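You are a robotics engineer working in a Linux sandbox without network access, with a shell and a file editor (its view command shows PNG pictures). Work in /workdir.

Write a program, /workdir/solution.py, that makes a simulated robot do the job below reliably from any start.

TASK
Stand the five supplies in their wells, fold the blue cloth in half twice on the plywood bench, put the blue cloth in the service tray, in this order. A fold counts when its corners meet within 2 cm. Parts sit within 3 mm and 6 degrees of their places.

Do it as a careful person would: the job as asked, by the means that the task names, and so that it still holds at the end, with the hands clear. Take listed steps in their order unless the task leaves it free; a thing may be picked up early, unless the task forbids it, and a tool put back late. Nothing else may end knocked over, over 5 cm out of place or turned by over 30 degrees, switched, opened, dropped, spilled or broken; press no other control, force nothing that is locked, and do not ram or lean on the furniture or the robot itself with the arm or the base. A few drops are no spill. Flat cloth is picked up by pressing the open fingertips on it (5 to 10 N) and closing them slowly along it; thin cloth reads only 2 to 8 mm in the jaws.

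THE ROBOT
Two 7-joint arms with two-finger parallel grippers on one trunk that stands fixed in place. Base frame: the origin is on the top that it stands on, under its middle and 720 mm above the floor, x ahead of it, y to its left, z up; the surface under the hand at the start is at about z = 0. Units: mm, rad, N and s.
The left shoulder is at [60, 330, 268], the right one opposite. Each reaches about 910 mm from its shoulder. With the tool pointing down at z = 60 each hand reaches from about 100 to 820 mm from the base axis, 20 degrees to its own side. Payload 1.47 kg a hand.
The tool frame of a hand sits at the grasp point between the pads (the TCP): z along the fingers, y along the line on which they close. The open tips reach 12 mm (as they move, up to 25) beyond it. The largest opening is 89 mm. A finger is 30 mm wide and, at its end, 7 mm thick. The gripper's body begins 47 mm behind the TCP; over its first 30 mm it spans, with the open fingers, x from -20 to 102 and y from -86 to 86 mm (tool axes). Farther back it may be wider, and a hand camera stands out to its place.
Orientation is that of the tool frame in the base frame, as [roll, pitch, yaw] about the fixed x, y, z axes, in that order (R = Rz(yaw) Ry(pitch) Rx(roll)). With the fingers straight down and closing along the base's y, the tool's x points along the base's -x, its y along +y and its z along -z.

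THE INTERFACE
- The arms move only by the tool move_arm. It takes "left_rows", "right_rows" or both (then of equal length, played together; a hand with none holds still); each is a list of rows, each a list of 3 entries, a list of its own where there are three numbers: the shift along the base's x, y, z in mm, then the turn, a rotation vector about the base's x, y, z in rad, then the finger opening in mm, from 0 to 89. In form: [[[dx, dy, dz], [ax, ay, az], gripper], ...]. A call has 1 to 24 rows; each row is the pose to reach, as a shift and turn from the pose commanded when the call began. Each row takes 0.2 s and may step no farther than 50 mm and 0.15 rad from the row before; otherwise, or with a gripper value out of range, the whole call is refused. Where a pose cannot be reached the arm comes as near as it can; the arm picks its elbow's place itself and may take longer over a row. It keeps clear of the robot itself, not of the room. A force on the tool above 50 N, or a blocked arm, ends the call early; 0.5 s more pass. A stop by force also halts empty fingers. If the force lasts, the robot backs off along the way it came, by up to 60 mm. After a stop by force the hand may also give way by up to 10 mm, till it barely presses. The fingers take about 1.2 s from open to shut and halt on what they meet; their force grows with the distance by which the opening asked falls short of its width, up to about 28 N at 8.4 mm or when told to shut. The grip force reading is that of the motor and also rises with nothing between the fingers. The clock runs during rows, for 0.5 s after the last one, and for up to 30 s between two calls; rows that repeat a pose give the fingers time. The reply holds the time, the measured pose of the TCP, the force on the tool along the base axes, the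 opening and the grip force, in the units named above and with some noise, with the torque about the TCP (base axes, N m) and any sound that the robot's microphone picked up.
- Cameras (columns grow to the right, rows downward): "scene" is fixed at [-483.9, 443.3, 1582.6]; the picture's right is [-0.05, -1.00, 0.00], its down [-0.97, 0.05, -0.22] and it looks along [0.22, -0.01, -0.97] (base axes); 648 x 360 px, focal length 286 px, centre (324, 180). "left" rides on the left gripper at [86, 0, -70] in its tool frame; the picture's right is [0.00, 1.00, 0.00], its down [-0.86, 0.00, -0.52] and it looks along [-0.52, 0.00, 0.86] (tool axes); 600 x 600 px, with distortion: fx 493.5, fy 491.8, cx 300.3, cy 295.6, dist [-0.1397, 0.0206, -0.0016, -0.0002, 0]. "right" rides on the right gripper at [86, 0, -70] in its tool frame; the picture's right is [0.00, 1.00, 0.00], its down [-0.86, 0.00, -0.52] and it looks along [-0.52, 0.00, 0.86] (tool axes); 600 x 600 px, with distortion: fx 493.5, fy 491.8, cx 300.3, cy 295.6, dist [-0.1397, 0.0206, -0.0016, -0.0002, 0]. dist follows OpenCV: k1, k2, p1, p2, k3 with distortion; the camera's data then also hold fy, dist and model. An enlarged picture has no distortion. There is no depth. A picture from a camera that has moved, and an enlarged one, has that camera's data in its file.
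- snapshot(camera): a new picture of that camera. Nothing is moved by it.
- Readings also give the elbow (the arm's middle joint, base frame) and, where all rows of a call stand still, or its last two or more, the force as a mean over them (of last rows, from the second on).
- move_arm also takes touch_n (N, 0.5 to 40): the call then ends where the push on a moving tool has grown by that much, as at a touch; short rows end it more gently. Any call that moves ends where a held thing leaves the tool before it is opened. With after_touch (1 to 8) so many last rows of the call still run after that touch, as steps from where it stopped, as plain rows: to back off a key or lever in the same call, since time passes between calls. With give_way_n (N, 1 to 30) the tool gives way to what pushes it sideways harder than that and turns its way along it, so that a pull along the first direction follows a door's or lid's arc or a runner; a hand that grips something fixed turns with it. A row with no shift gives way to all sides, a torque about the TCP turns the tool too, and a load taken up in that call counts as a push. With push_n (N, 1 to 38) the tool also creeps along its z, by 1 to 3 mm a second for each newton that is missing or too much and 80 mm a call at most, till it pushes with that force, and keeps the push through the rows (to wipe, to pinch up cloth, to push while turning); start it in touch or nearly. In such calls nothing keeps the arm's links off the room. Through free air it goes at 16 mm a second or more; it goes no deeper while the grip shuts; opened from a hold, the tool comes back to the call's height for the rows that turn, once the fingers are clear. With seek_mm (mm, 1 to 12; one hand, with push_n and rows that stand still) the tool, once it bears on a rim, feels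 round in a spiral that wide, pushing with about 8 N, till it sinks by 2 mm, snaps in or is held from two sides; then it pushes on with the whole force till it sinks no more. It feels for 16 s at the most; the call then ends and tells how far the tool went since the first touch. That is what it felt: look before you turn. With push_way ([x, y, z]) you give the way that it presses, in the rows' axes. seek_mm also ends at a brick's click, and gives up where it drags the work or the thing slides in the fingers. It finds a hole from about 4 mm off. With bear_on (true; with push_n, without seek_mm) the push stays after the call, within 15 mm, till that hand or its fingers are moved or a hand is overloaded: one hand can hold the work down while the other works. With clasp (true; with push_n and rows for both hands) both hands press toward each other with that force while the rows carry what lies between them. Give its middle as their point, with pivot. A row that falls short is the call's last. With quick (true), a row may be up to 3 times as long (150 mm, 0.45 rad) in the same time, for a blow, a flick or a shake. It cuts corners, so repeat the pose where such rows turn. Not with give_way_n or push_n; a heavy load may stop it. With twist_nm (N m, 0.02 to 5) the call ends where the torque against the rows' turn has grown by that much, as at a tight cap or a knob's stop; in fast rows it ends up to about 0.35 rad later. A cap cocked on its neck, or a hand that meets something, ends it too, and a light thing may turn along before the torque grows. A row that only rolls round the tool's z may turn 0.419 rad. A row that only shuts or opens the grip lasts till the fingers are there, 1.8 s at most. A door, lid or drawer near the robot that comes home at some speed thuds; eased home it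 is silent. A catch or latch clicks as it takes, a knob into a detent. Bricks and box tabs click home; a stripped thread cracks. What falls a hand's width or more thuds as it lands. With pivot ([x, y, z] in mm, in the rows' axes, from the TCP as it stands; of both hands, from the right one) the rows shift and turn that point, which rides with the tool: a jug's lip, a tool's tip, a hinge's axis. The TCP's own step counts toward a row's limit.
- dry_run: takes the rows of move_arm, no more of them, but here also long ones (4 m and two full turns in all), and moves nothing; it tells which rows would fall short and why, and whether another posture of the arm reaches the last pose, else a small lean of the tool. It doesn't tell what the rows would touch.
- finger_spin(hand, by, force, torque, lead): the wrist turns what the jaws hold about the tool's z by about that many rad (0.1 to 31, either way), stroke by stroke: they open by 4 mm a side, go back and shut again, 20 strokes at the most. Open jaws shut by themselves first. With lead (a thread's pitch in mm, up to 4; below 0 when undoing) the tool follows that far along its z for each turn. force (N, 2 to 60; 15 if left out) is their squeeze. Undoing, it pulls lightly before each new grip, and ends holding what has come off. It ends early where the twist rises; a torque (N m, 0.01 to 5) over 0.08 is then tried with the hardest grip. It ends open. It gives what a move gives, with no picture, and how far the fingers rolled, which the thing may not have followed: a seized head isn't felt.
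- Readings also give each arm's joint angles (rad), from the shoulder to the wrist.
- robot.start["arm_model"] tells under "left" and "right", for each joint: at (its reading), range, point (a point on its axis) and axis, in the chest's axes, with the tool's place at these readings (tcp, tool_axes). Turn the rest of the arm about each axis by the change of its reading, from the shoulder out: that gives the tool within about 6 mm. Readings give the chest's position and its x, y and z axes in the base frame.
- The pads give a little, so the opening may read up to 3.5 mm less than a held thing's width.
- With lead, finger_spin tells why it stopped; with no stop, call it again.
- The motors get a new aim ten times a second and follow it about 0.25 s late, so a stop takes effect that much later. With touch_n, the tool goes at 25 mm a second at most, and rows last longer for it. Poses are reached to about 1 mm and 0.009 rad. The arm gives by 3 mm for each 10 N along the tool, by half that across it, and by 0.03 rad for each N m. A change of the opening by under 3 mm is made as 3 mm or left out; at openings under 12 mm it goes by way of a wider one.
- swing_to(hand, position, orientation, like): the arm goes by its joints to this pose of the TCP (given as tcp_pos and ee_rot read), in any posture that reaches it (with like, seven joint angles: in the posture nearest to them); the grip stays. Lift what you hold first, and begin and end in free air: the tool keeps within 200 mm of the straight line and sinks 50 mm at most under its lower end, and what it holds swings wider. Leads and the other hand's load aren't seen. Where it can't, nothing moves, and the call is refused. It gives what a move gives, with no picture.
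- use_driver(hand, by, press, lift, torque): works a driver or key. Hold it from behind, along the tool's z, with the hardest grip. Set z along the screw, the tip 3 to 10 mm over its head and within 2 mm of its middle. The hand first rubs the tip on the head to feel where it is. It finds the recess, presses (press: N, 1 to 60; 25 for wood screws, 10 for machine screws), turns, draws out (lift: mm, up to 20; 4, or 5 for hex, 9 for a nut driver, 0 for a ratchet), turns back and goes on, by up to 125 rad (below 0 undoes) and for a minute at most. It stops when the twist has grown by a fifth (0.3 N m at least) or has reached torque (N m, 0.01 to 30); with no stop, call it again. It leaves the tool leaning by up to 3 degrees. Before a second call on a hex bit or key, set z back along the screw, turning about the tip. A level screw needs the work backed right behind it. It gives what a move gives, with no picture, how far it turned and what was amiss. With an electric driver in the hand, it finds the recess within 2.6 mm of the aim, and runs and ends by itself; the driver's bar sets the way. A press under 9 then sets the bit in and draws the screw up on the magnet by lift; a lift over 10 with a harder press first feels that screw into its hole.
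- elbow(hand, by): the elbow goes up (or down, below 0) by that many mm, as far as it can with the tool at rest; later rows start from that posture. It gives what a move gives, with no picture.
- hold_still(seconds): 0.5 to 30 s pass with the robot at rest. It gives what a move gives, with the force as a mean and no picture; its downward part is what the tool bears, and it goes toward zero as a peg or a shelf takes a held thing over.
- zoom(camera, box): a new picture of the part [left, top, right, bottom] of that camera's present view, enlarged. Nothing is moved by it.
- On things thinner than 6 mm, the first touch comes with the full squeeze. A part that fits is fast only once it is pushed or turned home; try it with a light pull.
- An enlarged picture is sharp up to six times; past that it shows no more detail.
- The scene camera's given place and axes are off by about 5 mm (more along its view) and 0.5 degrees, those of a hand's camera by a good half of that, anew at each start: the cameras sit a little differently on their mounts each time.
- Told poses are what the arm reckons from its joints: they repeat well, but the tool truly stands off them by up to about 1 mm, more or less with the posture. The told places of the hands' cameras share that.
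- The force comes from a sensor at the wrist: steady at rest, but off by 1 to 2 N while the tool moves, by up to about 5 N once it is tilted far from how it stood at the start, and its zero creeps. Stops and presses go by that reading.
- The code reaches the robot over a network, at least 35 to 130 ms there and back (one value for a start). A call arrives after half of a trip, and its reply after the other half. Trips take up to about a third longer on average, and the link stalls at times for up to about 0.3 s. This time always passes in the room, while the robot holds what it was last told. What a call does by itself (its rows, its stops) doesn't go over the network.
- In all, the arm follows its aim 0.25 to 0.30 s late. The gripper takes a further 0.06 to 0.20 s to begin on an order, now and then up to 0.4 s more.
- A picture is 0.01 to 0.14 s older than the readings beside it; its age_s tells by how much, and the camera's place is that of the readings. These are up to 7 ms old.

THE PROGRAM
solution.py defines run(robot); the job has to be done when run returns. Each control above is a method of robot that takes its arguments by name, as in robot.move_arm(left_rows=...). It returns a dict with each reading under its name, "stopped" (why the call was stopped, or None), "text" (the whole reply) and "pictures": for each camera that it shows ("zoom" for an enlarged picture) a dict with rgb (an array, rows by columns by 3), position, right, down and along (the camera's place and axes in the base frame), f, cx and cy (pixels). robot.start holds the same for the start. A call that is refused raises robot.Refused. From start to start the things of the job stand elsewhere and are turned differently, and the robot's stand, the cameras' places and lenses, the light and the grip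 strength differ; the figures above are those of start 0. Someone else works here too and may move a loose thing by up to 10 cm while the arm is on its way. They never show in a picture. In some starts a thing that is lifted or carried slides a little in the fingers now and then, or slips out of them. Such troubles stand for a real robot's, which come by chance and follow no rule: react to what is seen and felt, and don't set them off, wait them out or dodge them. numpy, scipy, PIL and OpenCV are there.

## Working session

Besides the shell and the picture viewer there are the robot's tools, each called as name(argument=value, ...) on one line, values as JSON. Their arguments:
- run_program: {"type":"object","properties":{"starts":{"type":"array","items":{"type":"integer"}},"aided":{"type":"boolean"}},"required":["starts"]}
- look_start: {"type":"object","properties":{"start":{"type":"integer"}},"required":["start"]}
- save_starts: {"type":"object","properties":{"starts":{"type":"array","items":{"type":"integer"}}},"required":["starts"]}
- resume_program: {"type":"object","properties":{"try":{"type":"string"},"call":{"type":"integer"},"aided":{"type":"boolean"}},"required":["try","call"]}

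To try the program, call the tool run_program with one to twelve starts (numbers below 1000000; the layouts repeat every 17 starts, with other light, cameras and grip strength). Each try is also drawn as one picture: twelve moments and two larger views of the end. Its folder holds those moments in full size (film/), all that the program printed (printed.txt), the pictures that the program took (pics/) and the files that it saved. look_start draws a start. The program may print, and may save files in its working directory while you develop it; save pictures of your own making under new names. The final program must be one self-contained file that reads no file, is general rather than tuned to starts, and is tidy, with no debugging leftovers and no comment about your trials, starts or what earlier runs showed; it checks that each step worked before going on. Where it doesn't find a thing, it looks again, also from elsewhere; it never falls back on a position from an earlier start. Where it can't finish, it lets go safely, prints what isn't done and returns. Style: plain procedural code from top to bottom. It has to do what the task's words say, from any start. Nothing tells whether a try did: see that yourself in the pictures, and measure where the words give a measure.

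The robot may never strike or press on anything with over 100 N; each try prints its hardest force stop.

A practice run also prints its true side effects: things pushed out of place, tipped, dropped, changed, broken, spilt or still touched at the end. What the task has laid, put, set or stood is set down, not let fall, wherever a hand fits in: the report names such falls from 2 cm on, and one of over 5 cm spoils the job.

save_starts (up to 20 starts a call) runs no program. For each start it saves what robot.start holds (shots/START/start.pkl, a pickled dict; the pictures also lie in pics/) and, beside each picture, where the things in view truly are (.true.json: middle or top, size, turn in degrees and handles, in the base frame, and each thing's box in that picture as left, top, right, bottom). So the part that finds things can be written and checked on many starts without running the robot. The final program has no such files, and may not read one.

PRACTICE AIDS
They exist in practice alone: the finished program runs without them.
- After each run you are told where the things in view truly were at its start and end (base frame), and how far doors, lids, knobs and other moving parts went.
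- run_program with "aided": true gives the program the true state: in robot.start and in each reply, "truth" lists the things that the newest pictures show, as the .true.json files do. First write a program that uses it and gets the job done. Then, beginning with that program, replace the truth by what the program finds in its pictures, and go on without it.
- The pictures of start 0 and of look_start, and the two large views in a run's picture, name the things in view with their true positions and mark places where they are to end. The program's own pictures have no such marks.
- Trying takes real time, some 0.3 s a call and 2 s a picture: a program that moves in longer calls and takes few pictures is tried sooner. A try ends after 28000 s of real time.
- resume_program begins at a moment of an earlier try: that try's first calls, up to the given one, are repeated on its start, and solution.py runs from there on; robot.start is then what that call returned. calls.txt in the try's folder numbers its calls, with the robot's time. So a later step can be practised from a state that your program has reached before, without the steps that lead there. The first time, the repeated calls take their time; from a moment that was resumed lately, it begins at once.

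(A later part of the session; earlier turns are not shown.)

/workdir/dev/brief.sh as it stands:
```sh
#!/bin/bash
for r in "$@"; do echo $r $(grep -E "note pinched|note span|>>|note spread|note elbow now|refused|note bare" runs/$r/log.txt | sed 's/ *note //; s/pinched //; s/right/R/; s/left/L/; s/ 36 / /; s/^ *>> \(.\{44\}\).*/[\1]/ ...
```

```bash
cd /workdir; ls runs | tail -15; python3 dev/errs.py $(ls runs | grep ^107); dev/brief.sh $(ls runs | grep ^107) | head -150
```

```text
104_start47
105_start47
106_start47
107_start67
107_start68
107_start69
107_start70
107_start71
107_start72
107_start73
107_start74
107_start75
107_start76
107_start77
107_start83
107   67
    193 strip  L(  2,  0,  4) R( -8, -6, 15)  18  [336 164 339 166.] [2,5,1,1] 56122  [166 339 166 335.] [5,1,1,2] 56258
    255 square TL(  2,  0, 16) BL(  0,  0,  3) BR( -0, -0,  1) TR(  2, -9,  1) max  18 flat   9  [169 173 174 173.] [1,2,2,5] 29341
    272 ready  TL(  2,  0, 17) BL(  1,  1,  3) BR( -1, -1,  1) TR(  3,-10,  1) max  19 flat  11
    299 tray   TL(  1, -1, 30) BL(  0,  1, 25) BR(  0, -1, 22) TR(  0, -9, 20) max  13 flat  10
107   68
    184 strip  L( 10, -8,  2) R(  2, -3, -1)  13  [341 162 337 165.] [6,2,1,1] 56218  [163 339 166 339.] [1,1,1,5] 56118
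    243 square TL(  0, -6,  8) BL(  2,  2,  3) BR( -2, -2,  1) TR(  0,-10,  1) max  12 flat  12  [168 172 167 176.] [2,2,2,5] 29066
    260 ready  TL( -1, -6,  8) BL(  2,  3,  3) BR( -2, -3,  1) TR(  0, -9,  1) max  12 flat  12
    289 tray   TL( -1, -2, 30) BL(  0,  2, 31) BR(  0, -2, 27) TR(  0,-10, 25) max  13 flat  11
107   69
107   70
    203 strip  L( 12,-12, 14) R(  1, -6,  1)  22  [336 166 341 166.] [4,2,2,1] 56406  [167 341 167 336.] [2,1,6,5] 56372
    260 square TL(-12, -8, 18) BL( -2,  4,  2) BR(  2, -4,  3) TR(  2,-10,  1) max  23 flat  16  [171 174 169 174.] [4,2,2,6] 29626
    277 ready  TL(-10, -9, 18) BL( -2,  4,  2) BR(  2, -4,  3) TR(  4,-10,  1) max  22 flat  16
    303 tray   TL(-14, -0, 28) BL(  0,  5, 23) BR( -0, -5, 25) TR( -0,-11, 23) max  18 flat  17
107   71
107   72
    206 strip  L( 13, -7,  4) R(  2,-15,  1)  15  [337 164 340 168.] [7,2,2,2] 56644  [164 340 168 338.] [2,1,3,7] 56670
    267 square TL( -0, -2, 12) BL(  0,  2,  3) BR( -0, -2,  1) TR(  6,-14,  2) max  17 flat  17  [172 174 170 175.] [4,1,2,6] 29588
    283 ready  TL( -0, -3, 11) BL(  0,  3,  3) BR( -0, -3,  1) TR(  6,-14,  1) max  18 flat  18
    310 tray   TL(  1, -3, 30) BL(  0,  3, 27) BR(  0, -3, 24) TR(  0,-13, 21) max  17 flat  16
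107   73
    202 strip  L( 13,  3,  4) R( -5, -3, 16)  17  [335 161 341 164.] [0,2,0,2] 56054  [161 341 166 334.] [2,1,2,0] 56048
    256 square TL( 14,-14,  5) BL(  1, -0,  4) BR( -1,  0,  3) TR( -7,  2,  1) max  27 flat  27  [185 176 167 168.] [11,9,4,1] 2992
    273 ready  TL( 14,-15,  5) BL(  1, -1,  4) BR( -1,  1,  3) TR( -8,  2,  1) max  27 flat  27
    299 tray   TL(  2,-20, 25) BL(  0, -0, 10) BR( -0,  0,  8) TR( -4,  1,  5) max  30 flat  23
107   74
    174 strip  L( 11, -2, -2) R(  4,-13,  2)  14  [339 167 341 168.] [7,1,2,1] 57026  [165 340 168 340.] [0,2,8,6] 56631
    247 square TL(126,-59,  4) BL(  2,  2,  8) BR( -2, -2,  1) TR(126,-59,  1) max 141 flat 141  [232 172 160 260.] [89,3,0,1] 3601
107   75
    272 strip  L( 15,  0,  4) R(  3,-16,  2)  16  [343 164 340 166.] [9,1,1,1] 56742  [163 340 167 343.] [0,1,7,11] 5630
    327 square TL( -4, -4, 18) BL( -4,  8,  7) BR(  4, -8,  7) TR(  8,-14,  4) max  25 flat  25  [180 172 169 182.] [12,1,1,5] 3011
    342 ready  TL( -4, -5, 19) BL( -4,  8,  7) BR(  4, -8,  7) TR(  8,-15,  4) max  26 flat  25
    369 tray   TL( -2, -0, 28) BL(  0,  8, 25) BR(  0, -8, 29) TR(  0,-13, 27) max  21 flat  21
107   76
    250 strip  L( 13, -4,  4) R( -3,-13,  2)  14  [339 166 342 169.] [5,1,1,2] 57052  [165 341 168 339.] [1,1,6,6] 56803
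    305 square TL( -3, -2, 12) BL( -2,  4,  5) BR(  2, -4,  3) TR(  0,-12,  1) max  17 flat  16  [173 172 170 172.] [4,1,1,3] 29408
    321 ready  TL( -3, -3, 12) BL( -2,  3,  4) BR(  2, -3,  3) TR( -0,-12,  1) max  16 flat  15
    349 tray   TL( -2,  1, 40) BL(  0,  4, 39) BR(  0, -4, 36) TR(  0,-10, 33) max  15 flat  14
107   77
107   83
    218 strip  L( 24,-14, 11) R(  5,-12,  1)  30  [341 157 340 166.] [11,1,0,1] 5602  [159 340 167 339.] [1,0,9,12] 5568
    274 square TL(-16,-18, 20) BL(  0,  4,  8) BR(  0, -4,  4) TR(  1, -8,  1) max  30 flat  28  [169 174 170 174.] [2,1,2,5] 29438
    290 ready  TL(-15,-17, 20) BL( -0,  4,  8) BR(  0, -4,  3) TR(  3, -9,  1) max  28 flat  26
    317 tray   TL(-24, -7, 25) BL(  0,  4, 32) BR( -0, -4, 27) TR( -0, -9, 27) max  28 flat  27
107_start67 <129 0.2>;<129 0.2>;R 36.0 4.4;L 36.0 2.4;s366;<420 0.42>;R 36.0 2.0;s263;<331 0.92>;<331 0.94>;<332 0.95>;bare L 0.0 2.8;bare R 0.0 2.4;napkin 3.6 4.8;
107_start68 <187 0.22>;<187 0.22>;R 36.0 4.0;L 36.0 2.9;s338;<386 0.47>;R 36.0 2.4;s276;<329 0.88>;<330 0.9>;bare L 0.0 1.9;bare R 0.0 2.4;napkin 4.5 3.5;
107_start69 <161 0.21>;<161 0.21>;R 36.0 9.9;L 36.0 2.3;s397;<326 0.46>;R 36.0 4.1;[stopped in row 2 (R hand): the held thing L ];R 20.0 0.9;R 20.0 1.2;R 20.0 2.0;s275;<292 0.82>;<292 0.86>;<292 0.86>;bare L 0.0 2.3;bare R 0.0 2.9;<290 0.68>;<290 0.68>;[stopped in row 9 (R hand): the force on the ];bare L 0.0 2.9;bare R 0.12 3.2;<354 0.65>;[stopped in row 2 (R hand): the held thing L ];R 20.0 0.3;R 20.0 1.7;R 20.0 0.0;[stopped in row 2 (R hand): the held thing L ];R 24.0 0.3;[stopped in row 2 (R hand): the held thing L ];R 18.0 0.0;
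107_start70 <192 0.18>;<192 0.18>;R 36.0 4.0;L 36.0 2.0;s327;<378 0.47>;R 36.0 1.2;R 36.0 2.3;s264;<334 0.89>;<334 0.93>;bare L 0.0 2.9;bare R 0.0 2.9;napkin 4.4 3.6;
107_start71 <199 0.2>;<199 0.2>;R 36.0 3.1;L 36.0 2.1;s359;<425 0.44>;R 36.0 1.3;R 36.0 0.8;R 36.0 0.0;<454 0.46>;<454 0.46>;R 20.0 0.0;R 20.0 0.0;R 20.0 0.0;R 24.0 1.7;[stopped in row 2 (R hand): the held thing L ];R 18.0 0.0;<457 0.47>;<457 0.47>;R 36.0 2.7;L 36.0 2.3;s379;<415 0.4>;R 36.0 4.4;[stopped in row 2 (R hand): the held thing L ];R 20.0 0.0;R 20.0 2.1;s295;[stopped in row 7 (R hand): the held thing L ];
107_start72 <179 0.19>;<179 0.19>;R 36.0 3.1;L 36.0 3.1;s355;<336 0.43>;R 36.0 1.1;R 36.0 2.5;s259;<334 0.86>;<334 0.87>;bare L 0.0 2.0;bare R 0.0 2.0;napkin 3.9 3.1;
107_start73 <258 0.23>;<258 0.23>;R 36.0 3.8;L 36.0 2.9;s365;<322 0.43>;R 36.0 0.0;R 36.0 1.9;s268;<334 0.87>;<334 0.9>;bare L 0.0 2.9;bare R 0.0 3.2;napkin 3.5 3.8;
107_start74 <172 0.22>;<172 0.22>;R 36.0 3.1;L 36.0 3.6;s371;<323 0.44>;R 36.0 2.3;s271;<334 0.89>;<335 0.91>;bare L 0.0 2.1;bare R 0.0 2.9;napkin 4.4 2.9;napkin 4.4 2.3;
107_start75 <265 0.23>;<265 0.23>;R 36.0 2.8;L 36.0 2.8;s384;<419 0.5>;R 36.0 2.4;s250;<314 0.78>;<313 0.81>;<313 0.81>;bare L 0.0 2.8;bare R 0.0 8.8;<357 0.71>;<357 0.71>;bare L 0.0 2.8;bare R 0.0 3.2;<337 0.77>;<336 0.77>;bare L 0.0 2.4;bare R 0.0 2.8;napkin 4.0 3.6;
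107_start76 <145 0.19>;<145 0.19>;R 36.0 3.1;L 36.0 3.1;s355;<406 0.39>;R 36.0 0.0;R 36.0 2.0;s252;<335 0.89>;<336 0.92>;bare L 0.0 2.0;bare R 0.0 2.0;<337 0.76>;bare L 0.0 2.7;bare R 0.0 2.7;napkin 3.7 4.4;
107_start77 <185 0.19>;<185 0.19>;R 36.0 5.3;L 36.0 2.8;s356;<328 0.45>;R 36.0 2.1;[stopped in row 18 (R hand): the held thing L];<175 0.15>;<175 0.15>;R 20.0 2.8;<134 0.19>;<134 0.19>;R 36.0 4.8;L 36.0 8.5;s340;<309 0.42>;R 36.0 1.2;R 36.0 2.1;s250;<317 0.71>;R 36.0 2.1;s259;<315 0.71>;<315 0.71>;[stopped in row 2 (R hand): the held thing L ];R 20.0 0.0;R 20.0 0.7;R 20.0 2.1;
107_start83 <205 0.19>;<205 0.19>;R 36.0 3.5;L 36.0 3.1;s372;<352 0.41>;R 36.0 1.6;R 36.0 2.0;s261;<329 0.81>;<329 0.86>;<329 0.91>;bare L 0.0 2.0;bare R 0.0 2.3;napkin 3.9 3.5;
```

```bash
cd /workdir; wc -l src/*.py; cat src/0_debug.py src/1_motion.py
```

```text
   55 src/0_debug.py
  274 src/1_motion.py
  124 src/2_tray.py
  173 src/3_see_supplies.py
  297 src/4_supplies.py
  142 src/5_see_cloth.py
  229 src/6_cloth.py
  263 src/7_fold.py
   15 src/9_main.py
 1572 total
import pickle
import numpy as np
LOG = open('log.txt', 'a', buffering=1)
np.set_printoptions(precision=1, suppress=True, linewidth=200)
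def note(*a): print(*a, file=LOG)
def log(r, hs, tag=''):
    for h in hs:
        p = pose(h)
        note(f"{r['time']:6.1f} {tag} {h[0]} {p[:3]} l{np.degrees(p[3:5]).round(1)} y{np.degrees(p[5]):.0f} F{S['frame'].T@r[h+'_wrist_force']} w{r[h+'_gripper_width']} T{(S['frame'].T@r[h+'_ft_torque']*1000).round()} q{np.round(r[h+'_joint angles'],1).tolist()}")
    std = ('time:', 'left_', 'right_', 'chest', 'left joints', 'right joints', 'stops so far')
    for l in r['text'].split('\n'):
        if not l.startswith(std): note('    >>', l)
def truth(name):
    for t in S.get('truth') or []:
        if t['name'] == name and 'centre' in t: return t
def true_corners(tag=''):
    t = truth('blue cloth')
    if not t: return None
    C = np.array(t['own_corners']) @ S['frame']
    d = [round(size(C[i] - C[j])) for i, j in ((0, 1), (1, 2), (2, 3), (3, 0), (0, 2), (1, 3))]
    note('   CLOTH', tag, round(S['reply']['time']), C.round().astype(int).tolist(), d, t['lies_open'], t['top_z']); return C
def keep(tag, **what):
    S['n'] = S.get('n', 0) + 1
    file = f"K{S['n']:02d}_{tag}"
    pickle.dump(dict(what, truth=S.get('truth'), frame=S['frame'], tray=S.get('tray')), open(file + '.pkl', 'wb'))
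    return file
def keep_cloth(tag, picture, top, low, outline, marks=()):
    C = true_corners(tag)
    name = keep(tag, picture=picture)
    im = np.ascontiguousarray(top[..., ::-1].astype(np.uint8))
    at = lambda p: tuple(int(x) for x in np.asarray(p)[:2] - low)
    if outline is not None: cv2.drawContours(im, [(outline - low).astype(np.int32)[:, None]], -1, (255, 255, 255), 1)
    for p in marks: cv2.circle(im, at(p), 7, (0, 255, 255), 1)
    for p in C if C is not None else []: cv2.circle(im, at(p), 4, (0, 0, 255), -1)
    cv2.imwrite(name + '.png', im[::-1])

def true_place(name):
    t = truth(name)
    return t and (np.array(t['centre']) @ S['frame'], t['tilt'])
def keep_marked(tag, picture, points):
    im = np.ascontiguousarray(picture['rgb'][..., ::-1])
    for q in np.nan_to_num(project(picture, points)).astype(int): cv2.circle(im, tuple(map(int, q)), 4, (0, 255, 255), 1)
    cv2.imwrite(keep(tag, picture=picture) + '.jpg', im)

def check_cans(rows):
    if 'edge' not in S: return
    body = [[x, y, z] for z, xs, ys in ((24, (-15, 15), (-20, 20)), (-20, (-15, 15), (-55, 55)), (-47, (-20, 40, 102), (-86, -43, 0, 43, 86)), (-77, (-40, 40, 105), (-86, -43, 0, 43, 86)), (-130, (-50, 0, 50), (-50, 0, 50)), (-200, (-50, 0, 50), (-50, 0, 50))) for x in xs for y in ys if not (x > 50 and abs(y) > 50)]
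    for hand, ps in rows.items():
        best = (999,)
        for p in ps:
            pts = p[:3] + np.array(body) @ axes(p).T
            for name, s in SUPPLIES.items():
                gap = np.maximum(np.linalg.norm(pts[:, :2] - well_of(name), axis=1) - s[0] / 2, pts[:, 2] - s[1] - 4).min()
                if gap < best[0]: best = (round(gap), name, p[:3].round().tolist())
        if best[0] < 45: note('   note CAN', hand, best)
import cv2
import numpy as np
from scipy.optimize import least_squares
from scipy.spatial.transform import Rotation as Rot

HANDS = ('left', 'right')
DEG = np.pi / 180
DOWN = np.diag([-1., 1., -1.])
SHOULDER_Z = 268
MAST_RADIUS = 55
CAMERA_AT = np.array([86., 0., -70.])
CAMERA_TILT = 31.15 * DEG
U, V, UP = np.array([1., 0.]), np.array([0., 1.]), np.array([0., 0., 1.])

# What is known while the program runs: the robot, its last reply, the bench frame and so on.
S = {}


# ---------------------------------------------------------------- geometry
# All places are in the bench frame: u along the bench, v across it, z up.
# A pose is [u, v, z, lean toward u, lean toward v, yaw, finger opening].

def size(v):
    return float(np.linalg.norm(v))


def unit(v):
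    return np.asarray(v, float) / max(size(v), 1e-9)


def heading(v):
    return np.arctan2(v[1], v[0])


def way(angle):
    return np.array([np.cos(angle), np.sin(angle)])


def across(v):
    return np.array([-v[1], v[0]])


def turning(a, b):
    """The shortest rotation from one direction to another."""
    normal = np.cross(a, b)
    return Rot.from_rotvec(unit(normal) * np.arctan2(size(normal), np.dot(a, b))).as_matrix()


def shoulder(hand):
    return (S['frame'].T @ [60, 330 if hand == 'left' else -330, 0])[:2]


def axes(p):
    return Rot.from_rotvec([p[4], -p[3], 0]).as_matrix() @ Rot.from_euler('z', p[5]).as_matrix() @ DOWN


def lean_and_yaw(R):
    lean = unit(R[:2, 2]) * np.arccos(np.clip(-R[2, 2], -1, 1))
    turn = Rot.from_rotvec([lean[1], -lean[0], 0]).as_matrix().T @ R @ DOWN
    return lean, np.arctan2(turn[1, 0], turn[0, 0])


def make_pose(hand, at, yaw, lean=(0, 0), grip=None):
    """A pose whose yaw is unwound into the range of the wrist."""
    outward = heading(np.asarray(at)[:2] - shoulder(hand))
    return np.array([*at, *lean, outward + (yaw - outward) % (2 * np.pi), S['grip'][hand] if grip is None else grip])


def pose_with(hand, at, R, grip=None):
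    lean, yaw = lean_and_yaw(R)
    return make_pose(hand, at, yaw, lean, grip)


def pose(hand):
    """The present pose of a hand."""
    reply, frame = S['reply'], S['frame']
    at = frame.T @ reply[hand + '_tcp_pos']
    lean, yaw = lean_and_yaw(frame.T @ Rot.from_euler('xyz', reply[hand + '_ee_rot']).as_matrix())
    q = reply[hand + '_joint angles']
    wound = heading(at[:2] - shoulder(hand)) + np.pi + (q[6] + q[4] * np.cos(q[5])) * (1 if hand == 'left' else -1)
    return np.array([*at, *lean, wound + (yaw - wound + np.pi) % (2 * np.pi) - np.pi, S['grip'][hand]])


def backed_off(p, distance):
    return np.array([*(p[:3] - axes(p)[:, 2] * distance), *p[3:]])


def shifted(p, by=(0, 0), up=0, grip=None):
    return np.array([p[0] + by[0], p[1] + by[1], p[2] + up, *p[3:6], p[6] if grip is None else grip])


def raised(p, z):
    return shifted(p, up=max(0, z - p[2]))


def tip_length(opening):
    return np.interp(opening, [40, 50, 60, 70, 80, 89], [24.5, 22.6, 21, 18.5, 15.5, 12])


def tip_height(p):
    """The height of the lowest corner of the fingertips."""
    R = axes(p)
    return p[2] + R[2, 2] * tip_length(p[6]) - 15 * abs(R[2, 0]) - (p[6] / 2 + 5) * abs(R[2, 1])


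def stretch_of(hand, p):
    """The distance from shoulder to wrist that a pose needs."""
    z = axes(p)[:, 2]
    d = p[:3] - 247 * z - [*shoulder(hand), SHOULDER_Z]
    return size(d - 76 * unit(d - z * (d @ z)))


def in_reach(hand, p):
    return stretch_of(hand, p) < 623 - 14 * size(p[3:5])


def leaning(hand, at, point, yaw, toward=None, least=0, grip=None):
    """The pose that puts a point of the tool at a place, leaning no more than its reach needs."""
    toward = unit(np.asarray(at)[:2] - shoulder(hand) if toward is None else toward)
    for angle in np.arange(least, 88, 2) * DEG:
        p = make_pose(hand, at, yaw, toward * angle, grip)
        p[:3] -= axes(p) @ point
        p[2] += max(0, 2 - tip_height(p))
        if in_reach(hand, p):
            break
    return p


def camera_pose(hand, at, target, yaw, grip=89):
    """The pose that has the hand's camera at a place, looking at a target."""
    along = unit(np.subtract(target, at))
    down = np.array([*way(yaw), 0])
    down = unit(down - along * (down @ along))
    c, s = np.cos(CAMERA_TILT), np.sin(CAMERA_TILT)
    R = np.array([np.cross(down, along), down, along]).T @ [[0, 1, 0], [-c, 0, -s], [-s, 0, c]]
    return pose_with(hand, at - R @ CAMERA_AT, R, grip)


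# ---------------------------------------------------------------- motion

def opening(hand):
    return S['reply'][hand + '_gripper_width']


def rows_to(hand, poses):
    now, frame = pose(hand), S['frame']
    return [[(frame @ (p[:3] - now[:3])).tolist(),
             (frame @ Rot.from_matrix(axes(p) @ axes(now).T).as_rotvec()).tolist(),
             float(np.clip(p[6], 0, 89))] for p in poses]


def move(paths, step=45., turn=0.135, **options):
    """Moves the hands together through their lists of poses; False if a call ended early."""
    stops = {hand: [pose(hand), *path] for hand, path in paths.items()}
    rows = {hand: [] for hand in paths}
    for i in range(min(map(len, paths.values()))):
        legs = {hand: stops[hand][i + 1] - stops[hand][i] for hand in paths}
        n = int(np.ceil(max(max(1, size(d[:3]) / step, (size(d[3:5]) + abs(d[5])) / turn) for d in legs.values())))
        for hand, d in legs.items():
            rows[hand] += [stops[hand][i] + d * k / n for k in range(1, n + 1)]
    check_cans(rows)  #DBG
    while any(rows.values()):
        batch = {hand: rows_to(hand, rows[hand][:24]) for hand in paths}
        n = min([len(r) for r in batch.values()] + [i for r in batch.values() for i, x in enumerate(r) if size(x[1]) > 2.4])
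        reply = S['reply'] = S['robot'].move_arm(**{hand + '_rows': r[:n] for hand, r in batch.items()}, **options)
        for hand in paths:
            S['grip'][hand] = rows[hand][n - 1][6]
            del rows[hand][:n]
        log(reply, paths)  #DBG
        if reply['stopped'] or 'short by' in reply['text']:
            return False
    return True


def move_fast(paths):
    return move(paths, step=120, turn=0.38, quick=True)


def rehearse(hand, poses):
    """What the robot says of a way through poses, without moving."""
    text = S['robot'].dry_run(**{hand + '_rows': rows_to(hand, poses)})['text']
    note('   dry', poses[-1][:3], np.round(poses[-1][3:6] / DEG), text[:230].replace('\n', ' '))  #DBG
    return text


def reachable(hand, poses):
    return 'short by' not in rehearse(hand, poses)


def elbow_up_joints(hand, p):
    """Rough joint angles of the plain posture, elbow up, for a pose."""
    side = 1 if hand == 'right' else -1
    wrist = p[:3] - 247 * axes(p)[:, 2] - [*shoulder(hand), SHOULDER_Z]
    outward, out = heading(wrist), size(wrist[:2]) - 60
    far = np.clip(np.hypot(out, wrist[2]), 120, 640)
    rise = np.arctan2(wrist[2], out) + np.arccos(np.clip((298**2 + far**2 - 351**2) / (2 * 298 * far), -1, 1))
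    q2 = np.pi / 2 - rise - 0.18
    q4 = np.pi + 0.39 - np.arccos(np.clip((298**2 + 351**2 - far**2) / (2 * 298 * 351), -1, 1))
    q6 = max(0.3, q4 - q2 - p[3:5] @ way(outward))
    q1 = outward + heading(S['frame'][:2, 0])
    return [float(q) for q in (side * q1, q2, 0, q4, 0, q6, side * (np.pi - p[5] + outward))]


def swing(hand, p):
    """Takes a hand through free air by its joints; False where there is no such way."""
    frame = S['frame']
    try:
        S['reply'] = S['robot'].swing_to(hand=hand, position=(frame @ p[:3]).tolist(), like=elbow_up_joints(hand, p),
                                         orientation=Rot.from_matrix(frame @ axes(p)).as_euler('xyz').tolist())
        log(S['reply'], [hand], 'swing')  #DBG
    except S['robot'].Refused as e:
        note('swing refused', p, e)  #DBG
        return False
    return not S['reply']['stopped']


def travel(hand, p):
    """Takes an empty hand through free air to a pose."""
    if swing(hand, p):
        return abs(p[6] - S['grip'][hand]) < 3 or move({hand: [p]})
    return move({hand: [p]})


# ---------------------------------------------------------------- cameras

def corrected(picture, error):
    """The picture with its camera shifted and turned a little, in its own axes."""
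    R = np.array([picture['right'], picture['down'], picture['along']]).T
    right, down, along = (R @ Rot.from_rotvec(error[3:]).as_matrix()).T
    return dict(picture, position=picture['position'] + R @ error[:3], right=right, down=down, along=along)


def in_frame(picture, frame):
    return dict(picture, **{key: frame.T @ picture[key] for key in ('position', 'right', 'down', 'along')})


def take_picture(hand):
    reply = S['robot'].snapshot(camera=hand)
    S['truth'] = reply.get('truth')  #DBG
    return corrected(in_frame(reply['pictures'][hand], S['frame']), S['camera error'].get(hand, np.zeros(6)))


def project(picture, points):
    """The pixels at which points appear; NaN for those far outside the view."""
    d = np.asarray(points, float) - picture['position']
    depth = d @ picture['along']
    depth = np.where(depth > 1, depth, np.nan)
    x, y = d @ picture['right'] / depth, d @ picture['down'] / depth
    k1, k2, p1, p2, k3 = picture.get('dist', np.zeros(5))
    r2 = x * x + y * y
    scale = np.where(r2 < 1.3, 1 + r2 * (k1 + r2 * (k2 + r2 * k3)), np.nan)
    return np.stack([picture['cx'] + picture['f'] * (x * scale + 2 * p1 * x * y + p2 * (r2 + 2 * x * x)),
                     picture['cy'] + picture.get('fy', picture['f']) * (y * scale + p1 * (r2 + 2 * y * y) + 2 * p2 * x * y)], -1)


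def sample(image, pixels):
    """An image's values at a two-dimensional array of pixels; zero outside it."""
    pixels = np.nan_to_num(pixels, nan=-9).astype(np.float32)
    return cv2.remap(image, pixels[..., 0], pixels[..., 1], cv2.INTER_LINEAR)


def colours_at(picture, points):
    return sample(picture['rgb'].astype(np.float32), project(picture, points))


def disc(diameter):
    return cv2.getStructuringElement(cv2.MORPH_ELLIPSE, (diameter, diameter))


def top_view(picture, low, high, z):
    """The picture as a map of the plane at height z, one pixel a millimetre; rows run along v."""
    u, v = np.meshgrid(np.arange(low[0], high[0]), np.arange(low[1], high[1]))
    return colours_at(picture, np.dstack([u, v, np.full(u.shape, z)]))
```

```bash
cd /workdir; cat src/5_see_cloth.py src/7_fold.py
```

```text
# ---------------------------------------------------------------- seeing the cloth

SIDE = 336


def blueness_of(colours):
    return (colours[..., 2] - colours[..., 0]) / (colours[..., 2] + colours[..., 0] + 12)


def cloth_outline(top, low):
    """The outline of the largest blue patch in a top view, or None."""
    top = cv2.GaussianBlur(top, (0, 0), 0.8)
    red, green, blue = cv2.split(top)
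    blueness = blueness_of(top)
    core = ((blueness > 0.18) & (green > 1.1 * red) & (blue > 25)).astype(np.uint8)
    core = cv2.morphologyEx(core, cv2.MORPH_OPEN, disc(3))
    if core.sum() < 1500:
        return None
    bench = cv2.dilate(core, disc(31)) > cv2.dilate(core, disc(15))
    limit = np.median(blueness[bench])
    near = cv2.dilate(core, disc(13)) | cv2.morphologyEx(core, cv2.MORPH_CLOSE, disc(35))
    mask = near & (blueness > (limit + np.median(blueness[core > 0])) / 2 - 0.08)
    mask = cv2.morphologyEx(mask, cv2.MORPH_OPEN, disc(3))
    contours = cv2.findContours(mask, cv2.RETR_EXTERNAL, cv2.CHAIN_APPROX_NONE)[0]
    return max(contours, key=cv2.contourArea)[:, 0] + np.asarray(low, float)


def area_of(outline):
    return cv2.contourArea(outline.astype(np.float32))


def tips_of(outline, radius=30):
    """The outline's tips, sharpest first, each as (place, inward direction, share of a disc that is cloth)."""
    pixels = np.round(outline - outline.min(0) + radius + 1).astype(np.int32)
    mask = np.zeros(pixels.max(0)[::-1] + radius + 2, np.float32)
    cv2.drawContours(mask, [pixels[:, None]], -1, 1, -1)
    y, x = np.mgrid[-radius:radius + 1, -radius:radius + 1].astype(np.float32)
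    ring = (x * x + y * y <= radius * radius).astype(np.float32)
    share, dx, dy = [cv2.filter2D(mask, -1, k)[pixels[:, 1], pixels[:, 0]] for k in (ring / ring.sum(), ring * x, ring * y)]
    tips = []
    for i in np.argsort(share):
        if share[i] < 0.45 and all(size(outline[i] - tip[0]) > 30 for tip in tips):
            tips.append((outline[i], unit([dx[i], dy[i]]), share[i]))
    return tips


def fit_edge(outline, a, b):
    """The outline's straight edge near a to b, as (point, direction, share of its length that is on the line)."""
    point, along, length = (a + b) / 2, unit(b - a), size(b - a)
    for band in (14, 7, 4):
        s, off = (outline - point) @ along, (outline - point) @ across(along)
        chosen = (abs(s) < length / 2 - 6) & (abs(off) < band)
        if chosen.sum() < 20:
            return point, along, 0
        slope, offset = np.polyfit(s[chosen], off[chosen], 1)
        point, along = point + across(along) * offset, unit(along + across(along) * slope)
    return point, along, len(np.unique(np.floor(s[chosen] / 4))) * 4 / (length - 8)


def crossing(first, second):
    return first[0] + first[1] * np.linalg.solve(np.array([first[1], -second[1]]).T, second[0] - first[0])[0]


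def corner_near(outline, guess, ways, reach):
    """Where the edges meet that leave a guessed corner in two directions."""
    first, second = [fit_edge(outline, guess + along * 10, guess + along * length) for along, length in zip(ways, reach)]
    return crossing(first, second) if min(first[2], second[2]) > 0.45 and abs(first[1] @ second[1]) < 0.4 else guess


def corners_of(outline):
    """The corners of a roughly rectangular outline: front right, front left, back left, back right."""
    box = cv2.boxPoints(cv2.minAreaRect(outline.astype(np.float32))).astype(float)
    box = np.roll(box, -np.argmax([unit(box[k] - box[(k + 1) % 4]) @ U for k in range(4)]), 0)
    edges = [fit_edge(outline, box[k], box[(k + 1) % 4]) for k in range(4)]
    if max(abs(edges[k - 1][1] @ edges[k][1]) for k in range(4)) > 0.5:
        return box
    return np.array([corner_near(outline, crossing(edges[k - 1], edges[k]), (edges[k][1], -edges[k - 1][1]), (120, 120)) for k in range(4)])


def sides_of(corners):
    """The lengths of the front, left, back and right sides."""
    return np.linalg.norm(np.roll(corners, -1, 0) - corners, axis=1)


def gap_at(outline, corner):
    """How much of a corner is missing, as where it is bent over."""
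    return np.linalg.norm(outline - corner, axis=1).min()


def lies_spread(outline, slack):
    """Whether the cloth lies open, with an edge toward the front that is whole but for some slack."""
    b, a, back_left, back_right = corners_of(outline)
    along = unit(b - a)
    note('   note spread?', round(size(b - a)), round(along[1], 2), round(area_of(outline) / SIDE**2, 2), round(fit_edge(outline, a, b)[2], 2),  #DBG
         round(unit(a - back_left) @ along, 2), round(unit(b - back_right) @ along, 2), round(gap_at(outline, a)), round(gap_at(outline, b)))  #DBG
    return (abs(size(b - a) - SIDE) < slack and along[0] > 0.92 and area_of(outline) > 0.68 * SIDE**2 and fit_edge(outline, a, b)[2] > 0.5
            and abs(unit(a - back_left) @ along) < 0.2 and abs(unit(b - back_right) @ along) < 0.2
            and max(gap_at(outline, a), gap_at(outline, b)) < 36 and a[0] < 640)


def see_cloth(hand, camera, target, tag='look'):
    """Looks from a place at the bench right of the tray; gives the cloth's outline or None."""
    travel(hand, camera_pose(hand, np.array(camera), [*target, 0], np.pi))
    picture = take_picture(hand)
    low = np.round([S['tray'][0] + 124, -400])
    S['view'] = top_view(picture, low, (low[0] + 640, 500), 2.), low
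    outline = S['outline'] = cloth_outline(*S['view'])
    keep_cloth(tag, picture, *S['view'], outline, corners_of(outline) if outline is not None else [])  #DBG
    return outline


def look_at_cloth(centre, height=590, tag='look'):
    return see_cloth('right', (*centre, height), centre, tag)


def front_edge():
    """Where the plywood ends toward the front in the last view."""
    top, low = S['view']
    warmth = -np.median(blueness_of(top[:, 180:430]), 1)
    v = low[1] + np.arange(3, len(warmth) - 3)
    return v[np.argmax((warmth[:-6] - warmth[6:]) * (v > S['tray'][1] + TRAY_HALF[1]) * (np.median(top[6:, 180:430, 0], 1) > 3))]


def corner_ahead(hand, ahead):
    """The corner of the lying cloth ahead of a hand that holds the other end, and how much of it is missing; or None."""
    side = U * (1 if hand == 'right' else -1)
    low = np.round(held_at(hand)[:2] + ahead * 155 - [130, 95])
    picture = take_picture(hand)
    top = top_view(picture, low, low + [260, 190], 1.)
    outline = cloth_outline(top, low)
    if outline is None:
        return None
    tip = outline[np.argmax(outline @ (side + ahead))]
    if top[tuple(np.clip(tip + ahead * 8 - low, 0, [259, 189]).astype(int)[::-1])].max() < 1:
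        return None
    near = outline[np.linalg.norm(outline - tip, axis=1) < 55]
    corner = corner_near(outline, side * np.max(near @ side) + ahead * np.max(near @ ahead), (-side, -ahead), (100, 70))
    note('   note ahead', hand, tip, corner, round(gap_at(outline, corner), 1)); true_corners('ahead')  #DBG
    keep_marked('ahead_' + hand, picture, [[*tip, 1], [*corner, 1]])  #DBG
    return corner, gap_at(outline, corner)


# ---------------------------------------------------------------- folding the cloth

# The way of the held edge onto the far one: distance before it, height, degrees that the fingers point forward.
LANDING = ((90, 93, 22), (55, 58, 20), (20, 28, 15), (-10, 12, 5), (-10, 7, 0))


def holding(hand, at, z, angle, lean, roll):
    """The pose that has a held edge at a place, leaning along it and rolled about it; it leans further outward if its reach needs that."""
    outward = unit(at - shoulder(hand)) @ np.array([way(angle), across(way(angle))]).T
    for extra in np.arange(70) * DEG:
        turns = [-lean - outward[0] * extra, roll + outward[1] * extra, angle]
        R = Rot.from_euler('yxz', turns).as_matrix() @ axes([0, 0, 0, 0, 0, np.pi])
        p = pose_with(hand, [*at, z] - R @ S['hold'][hand], R)
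        p[2] += max(0, 2 - tip_height(p))
        if in_reach(hand, p):
            break
    return p


def about_finger(p, side, width, roll=0.):
    """The pose with another opening, and rolled toward the other finger, that keeps the fingertip on one side where it is."""
    sign = np.sign(axes(p)[:2, 1] @ side)
    tip = p[:3] + axes(p) @ [0, sign * max(p[6], 5) / 2, tip_length(p[6])]
    R = Rot.from_rotvec(axes(p)[:, 0] * -sign * roll).as_matrix() @ axes(p)
    lean, yaw = lean_and_yaw(R)
    at = tip - R @ [0, sign * max(width, 5) / 2, tip_length(width)]
    return np.array([*at, *lean, p[5] + (yaw - p[5] + np.pi) % (2 * np.pi) - np.pi, width])


def scoop_pose(hand, at, along, least, width):
    """Open fingers across an edge, leaning along it, with their lowest corners on the bench at a place."""
    for lean in np.arange(least, 46, 2) * DEG:
        p = make_pose(hand, (*at, 0), heading(-along), along * lean, width)
        p[:3] -= axes(p) @ [-np.clip(60 * lean, -13, 13), 0, tip_length(width)]
        p[2] -= tip_height(p)
        if in_reach(hand, p):
            break
    return p


def lies_bare(hand, at, inward):
    """Whether the hand's camera sees no cloth on the bench just inside a place on the former edge."""
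    s, d = np.meshgrid(np.arange(-8, 9), np.arange(9, 21))
    points = at + s[..., None] * across(inward) + d[..., None] * inward
    picture = take_picture(hand)
    share = np.mean(blueness_of(colours_at(picture, np.dstack([points, np.ones(s.shape)]))) > 0.1)
    note('   note bare', hand, round(share, 2), opening(hand)); true_corners('bare')  #DBG
    keep_marked('bare_' + hand, picture, np.dstack([points, np.ones(s.shape)])[[0, 0, -1, -1], [0, -1, -1, 0]])  #DBG
    return share < 0.4


def open_out(hands, inward, width=38):
    """Lets go of a held edge: the outer fingers move off it, then the hands rise."""
    move({hand: [about_finger(pose(hand), inward, min(w, width)) for w in (12, 20, 28, 38, 38)] for hand in hands})
    move({hand: [shifted(pose(hand), up=z) for z in (10, 45)] + [backed_off(shifted(pose(hand), up=45), 50)] for hand in hands})


def scoop(poses, inward, roll):
    """Presses the inner fingers on the cloth and sweeps its edge up to them with the outer ones, which a roll brings down to the bench."""
    for hand in reversed(poses):
        travel(hand, backed_off(shifted(poses[hand], up=60), 60))
    press_down({hand: about_finger(p, inward, p[6], roll * DEG) for hand, p in poses.items()}, 7)
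    press({hand: [about_finger(pose(hand), inward, width) for width in closing(p[6])] for hand, p in poses.items()}, 7)
    for hand in poses:
        note_hold(hand)


def take_edge(a, b, grips, depth, roll):
    """Scoops up all layers of the edge from corner a to corner b; a grip is a distance from its middle and a least lean along it."""
    along, middle = unit(b - a), (a + b) / 2
    inward, width = -across(along), depth + 5
    places = {hand: middle + along * offset for hand, (offset, _) in grips.items()}
    poses = {hand: scoop_pose(hand, places[hand] + inward * (depth - width / 2), along, least, width) for hand, (_, least) in grips.items()}
    scoop(poses, inward, roll)
    S['edge grips'] = {hand: ((held_at(hand)[:2] - middle) @ along + np.sign(grips[hand][0]), p[3:5] @ along) for hand, p in poses.items()}
    S['held depth'] = np.mean([(held_at(hand)[:2] - middle) @ inward for hand in poses])
    move({hand: [shifted(pose(hand), inward * by, up) for by, up in ((0, 14), (12, 34))] for hand in poses})
    if all([lies_bare(hand, places[hand], inward) and holds_cloth(hand) for hand in poses]):
        return True
    carry_edge([(middle + inward * (S['held depth'] - 2), 6, 0)], heading(along))
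    open_out(HANDS, inward)
    return False


def carry_edge(stops, angle=0., step=40):
    """Takes the held edge through stops (place of the hold's middle, height, degrees that the fingers point outward); False if a hand has lost it."""
    along = way(angle)
    move({hand: [holding(hand, middle + along * offset, z, angle, lean, roll * DEG) for middle, z, roll in stops]
          for hand, (offset, lean) in S['edge grips'].items()}, step=step)
    return all(map(holds_cloth, S['edge grips']))


def land_edge(a, b):
    """Lays the held edge forward on the one from corner a to corner b, and lets go."""
    ahead = across(unit(b - a))
    goal = (a + b) / 2 - ahead * S['held depth']
    for part in (LANDING[:2], LANDING[2:3], LANDING[3:]):
        carry_edge([(goal - ahead * back, z, roll) for back, z, roll in part], heading(b - a), 14)
        if part[-1][0] > 0:  #DBG
            for hand in HANDS: keep(f'land{part[-1][0]}_' + hand, picture=take_picture(hand))  #DBG
            take_picture('scene'); true_corners(f'land{part[-1][0]}')  #DBG
    take_picture('scene'); true_corners('placed')  #DBG
    open_out(HANDS, -ahead)


def fold_forward(middle, allowed):
    """Hangs the held cloth over the bench's front edge, drags it back onto the bench and lays the held edge on the far one.

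    Where more than is allowed is missing of a far corner, the cloth is laid down unfolded."""
    origin = np.array([S['work'][0] + 155 + SIDE / 2, S['edge']])
    seen = [None]
    if (carry_edge([(middle - V * 96, 220, 0), (origin - V * 100, 340, 0)])
            and carry_edge([(origin + V * v, z, 0) for v, z in ((32, 340), (32, 55), (-200, 55), (-297, 135))])
            and carry_edge([(origin - V * 228, 135, 22)], step=30)):
        seen = [corner_ahead(hand, V) for hand in HANDS]
    if None not in seen:
        (a, gap_a), (b, gap_b) = seen
        if max(gap_a, gap_b, 2 * abs(size(b - a) - 333)) < allowed:
            land_edge(a + [2, -2], b + [2, -6])
            return True
    carry_edge([(origin + [u, v], z, 0) for u, v, z in ((10, -297, 135), (25, -292, 60), (25, -280, 7))], step=25)
    open_out(HANDS, V)
    return False


def rectangle_at(centre, height, width, depth, tag):
    """Looks down at the folded cloth; gives its corners if it has about a width and a depth, else None."""
    park('left')
    outline = look_at_cloth(centre, height, tag)
    if outline is None:
        return None
    corners = corners_of(outline)
    note('   note sides', tag, sides_of(corners).round(), [round(gap_at(outline, c)) for c in corners], round(area_of(outline)))  #DBG
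    return corners if np.all(abs(sides_of(corners) - [width, depth, width, depth]) < 30) else None


def fold_first():
    """Spreads the cloth and folds it in half; gives the corners of the strip, or None."""
    shakes = smoothings = scoops = turns = hems = shaken = 0
    while shakes < 9 and scoops < 9:
        park('left')
        outline = view_of_bench()
        if outline is None:
            return None
        if 'edge' not in S:
            S['edge'] = front_edge()
            S['work'] = np.array([max(S['tray'][0], 345), min(S['edge'], 368)])
        whole = lies_spread(outline, 14)
        if not whole and (hems == 2 or not lies_spread(outline, 70)):
            if shaken:
                tumble(min(handy_tips(outline)[:3], key=lambda tip: abs(tip[2] - 0.25)))
            else:
                shake_out(outline)
            shakes, smoothings, hems, shaken = shakes + 1, 0, 0, not shaken
            continue
        corners = corners_of(outline)
        b, a = corners[:2]
        bent = [corner for corner in (a, b) if gap_at(outline, corner) > 12]
        if whole and bent and smoothings < 1:
            for corner in bent:
                smooth_corner(corner, unit(unit(a + b - 2 * corner) - across(unit(b - a))))
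            smoothings += 1
            continue
        depth, roll = ((28, 1.2), (34, 1.5), (40, 1.0))[(scoops - turns) % 3]
        scoops += 1
        apart = size(b - a) / 2 - (38 if whole else 54)
        if take_edge(a, b, {'left': (-apart, 8), 'right': (apart, 0)}, depth, roll):
            if fold_forward((a + b) / 2, (14 + 4 * turns) * whole):
                return rectangle_at(np.array([S['work'][0] + 323, S['edge'] - 150]), 420, SIDE, SIDE / 2, 'strip')
            turns, smoothings, hems = turns + 1, 0, hems + (not whole)
    return None


def carry_corner(stops, step=20):
    """Takes the right hand's pinch through stops (place, height, degrees of its heading and of its lean); False if it is lost."""
    move({'right': [holding('right', at, z, angle * DEG, lean * DEG, 0) for at, z, angle, lean in stops]}, step=step)
    take_picture('scene'); true_corners('way')  #DBG
    return holds_cloth('right')


def slide(middle, yaw, shift, turn):
    """Presses on the folded cloth with open fingers, and slides and turns it on the bench."""
    travel('right', make_pose('right', (*middle, 104), yaw, (0, 0), 89))
    press_down({'right': make_pose('right', (*middle, 14), yaw)}, 4)
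    p, rows = pose('right'), int(np.clip(max(size(shift) / 8, abs(turn) / 0.06), 12, 24))
    press({'right': [p + np.array([shift[0] * s**(1 + abs(turn)**2 / 2.5), shift[1] * s, 0, 0, 0, turn * s, 0]) for s in np.arange(1, rows + 1) / rows]}, 4)
    move({'right': [shifted(pose('right'), up=60)]})


def pinch_ridge(poses):
    press_down(poses, 6)
    keep('down', picture=take_picture('right'))  #DBG
    press({hand: [shifted(pose(hand), grip=width) for width in closing(p[6])] for hand, p in poses.items()}, 6)
    note('   note pinched napkin', opening('left'), opening('right'))  #DBG


def fold_second(corners):
    """Turns the strip end-on, lifts it by its middle line so that its halves hang together, and drags it over the front edge onto the bench.

    The right hand's fingertips stand on the very edge of the lower layer, or they would take the upper one alone."""
    along, goal = unit(corners[0] - corners[1]), np.array([S['tray'][0] + 250, S['edge'] - 200])
    slide(corners.mean(0), heading(along) - 90 * DEG, goal - corners.mean(0), -90 * DEG - heading(along))
    corners = rectangle_at(goal + V * 20, 400, SIDE / 2, SIDE, 'turned')
    if corners is None:
        return None
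    middle, along = corners.mean(0), unit(corners[0] + corners[3] - corners[1] - corners[2])
    rim = (S['outline'][abs((S['outline'] - middle) @ across(along)) < 22] - middle) @ along
    poses = {'left': scoop_pose('left', middle + along * (np.median(rim[rim < 0]) + 10), along, 24, 36),
             'right': scoop_pose('right', middle + along * np.median(rim[rim > 0]), along, -11, 36)}
    for hand in reversed(poses):
        travel(hand, backed_off(shifted(poses[hand], up=60), 60))
    pinch_ridge(poses)
    if opening('right') < 3.1:
        press({'right': [shifted(pose('right'), grip=width) for width in np.arange(12, 42, 3.5)]}, 6)
        pinch_ridge({'right': scoop_pose('right', middle + along * (np.median(rim[rim > 0]) + 2), along, -20, 38)})
    for hand in HANDS:
        note_hold(hand)
    S['edge grips'] = {hand: ((held_at(hand)[:2] - middle) @ along + side, poses[hand][3:5] @ along) for hand, side in zip(HANDS, (-1, 1))}
    hang = np.array([middle[0], S['edge'] + 35])
    carry_edge([(middle, 16, 0), (middle, 40, 0)], heading(along), 20)  #DBG
    keep('lift', picture=take_picture('right')); true_corners('way')  #DBG
    if carry_edge([(middle, 200, 0)], heading(along), 30) and carry_edge([(hang, 200, 0), (hang, 50, 0)], 0, 35):
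        take_picture('scene'); true_corners('way')  #DBG
        carry_edge([(hang - V * back, z, 0) for back, z in ((120, 45), (225, 30), (235, 7))], 0, 20)
    open_out(HANDS, V)
    S['diagonal'] = unit(U + V)
    return square_at(hang - V * 155, 'square')


def square_at(centre, tag):
    """Looks down at the folded square; gives its corners, the closed one first, or None."""
    corners = rectangle_at(centre, 330, SIDE / 2, SIDE / 2, tag)
    if corners is not None and tag == 'square' and P.get('near'):  #DBG
        free = corners[np.argmax(corners @ S['diagonal'])]  #DBG
        see_cloth('right', (*(free - S['diagonal'] * 25), 180), free - S['diagonal'] * 25, 'near')  #DBG
    return None if corners is None else np.roll(corners, -np.argmin(corners @ S['diagonal']), 0)


def stow(corners):
    """Lines the square up with the tray and draws it in by its closed corner; False if that fails."""
    end, line = compartment() - [70, 68], way(28 * DEG)
    angle, start = heading(across(line)) / DEG, end + line * 380
    for depth, roll in ((34, 6), (40, 7), (30, 8)):
        turn = heading(line) - heading(corners[2] - corners[0])
        slide(corners.mean(0), 225 * DEG - turn / 2, start - corners.mean(0), turn)
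        S['diagonal'] = line
        corners = square_at(start - [20, 40], 'ready')
        if corners is None:
            break
        inward = unit(corners[2] - corners[0])
        scoop({'right': scoop_pose('right', corners[0] + inward * (depth / 2 - 2), across(inward), 0, depth + 4)}, inward, roll)
        at = held_at('right')[:2]
        note('   note corner', opening('right'))  #DBG
        if carry_corner([(at, 25, angle, 0), (at - line * 10, 55, angle, 0)], 16):
            carry_corner([(end + line * back, z, angle, 0) for back, z in ((190, 65), (130, 65), (60, 45), (10, 22), (0, FLOOR_Z + 7))], 16)
            open_out(['right'], line, 20)
            travel('right', camera_pose('right', np.array([*(compartment() + [60, 80]), 340]), [*compartment(), 0], np.pi))
            keep_marked('tray', take_picture('right'), [[0, 0, 0]]); true_corners('tray')  #DBG
            return True
        open_out(['right'], line)
    return False
```

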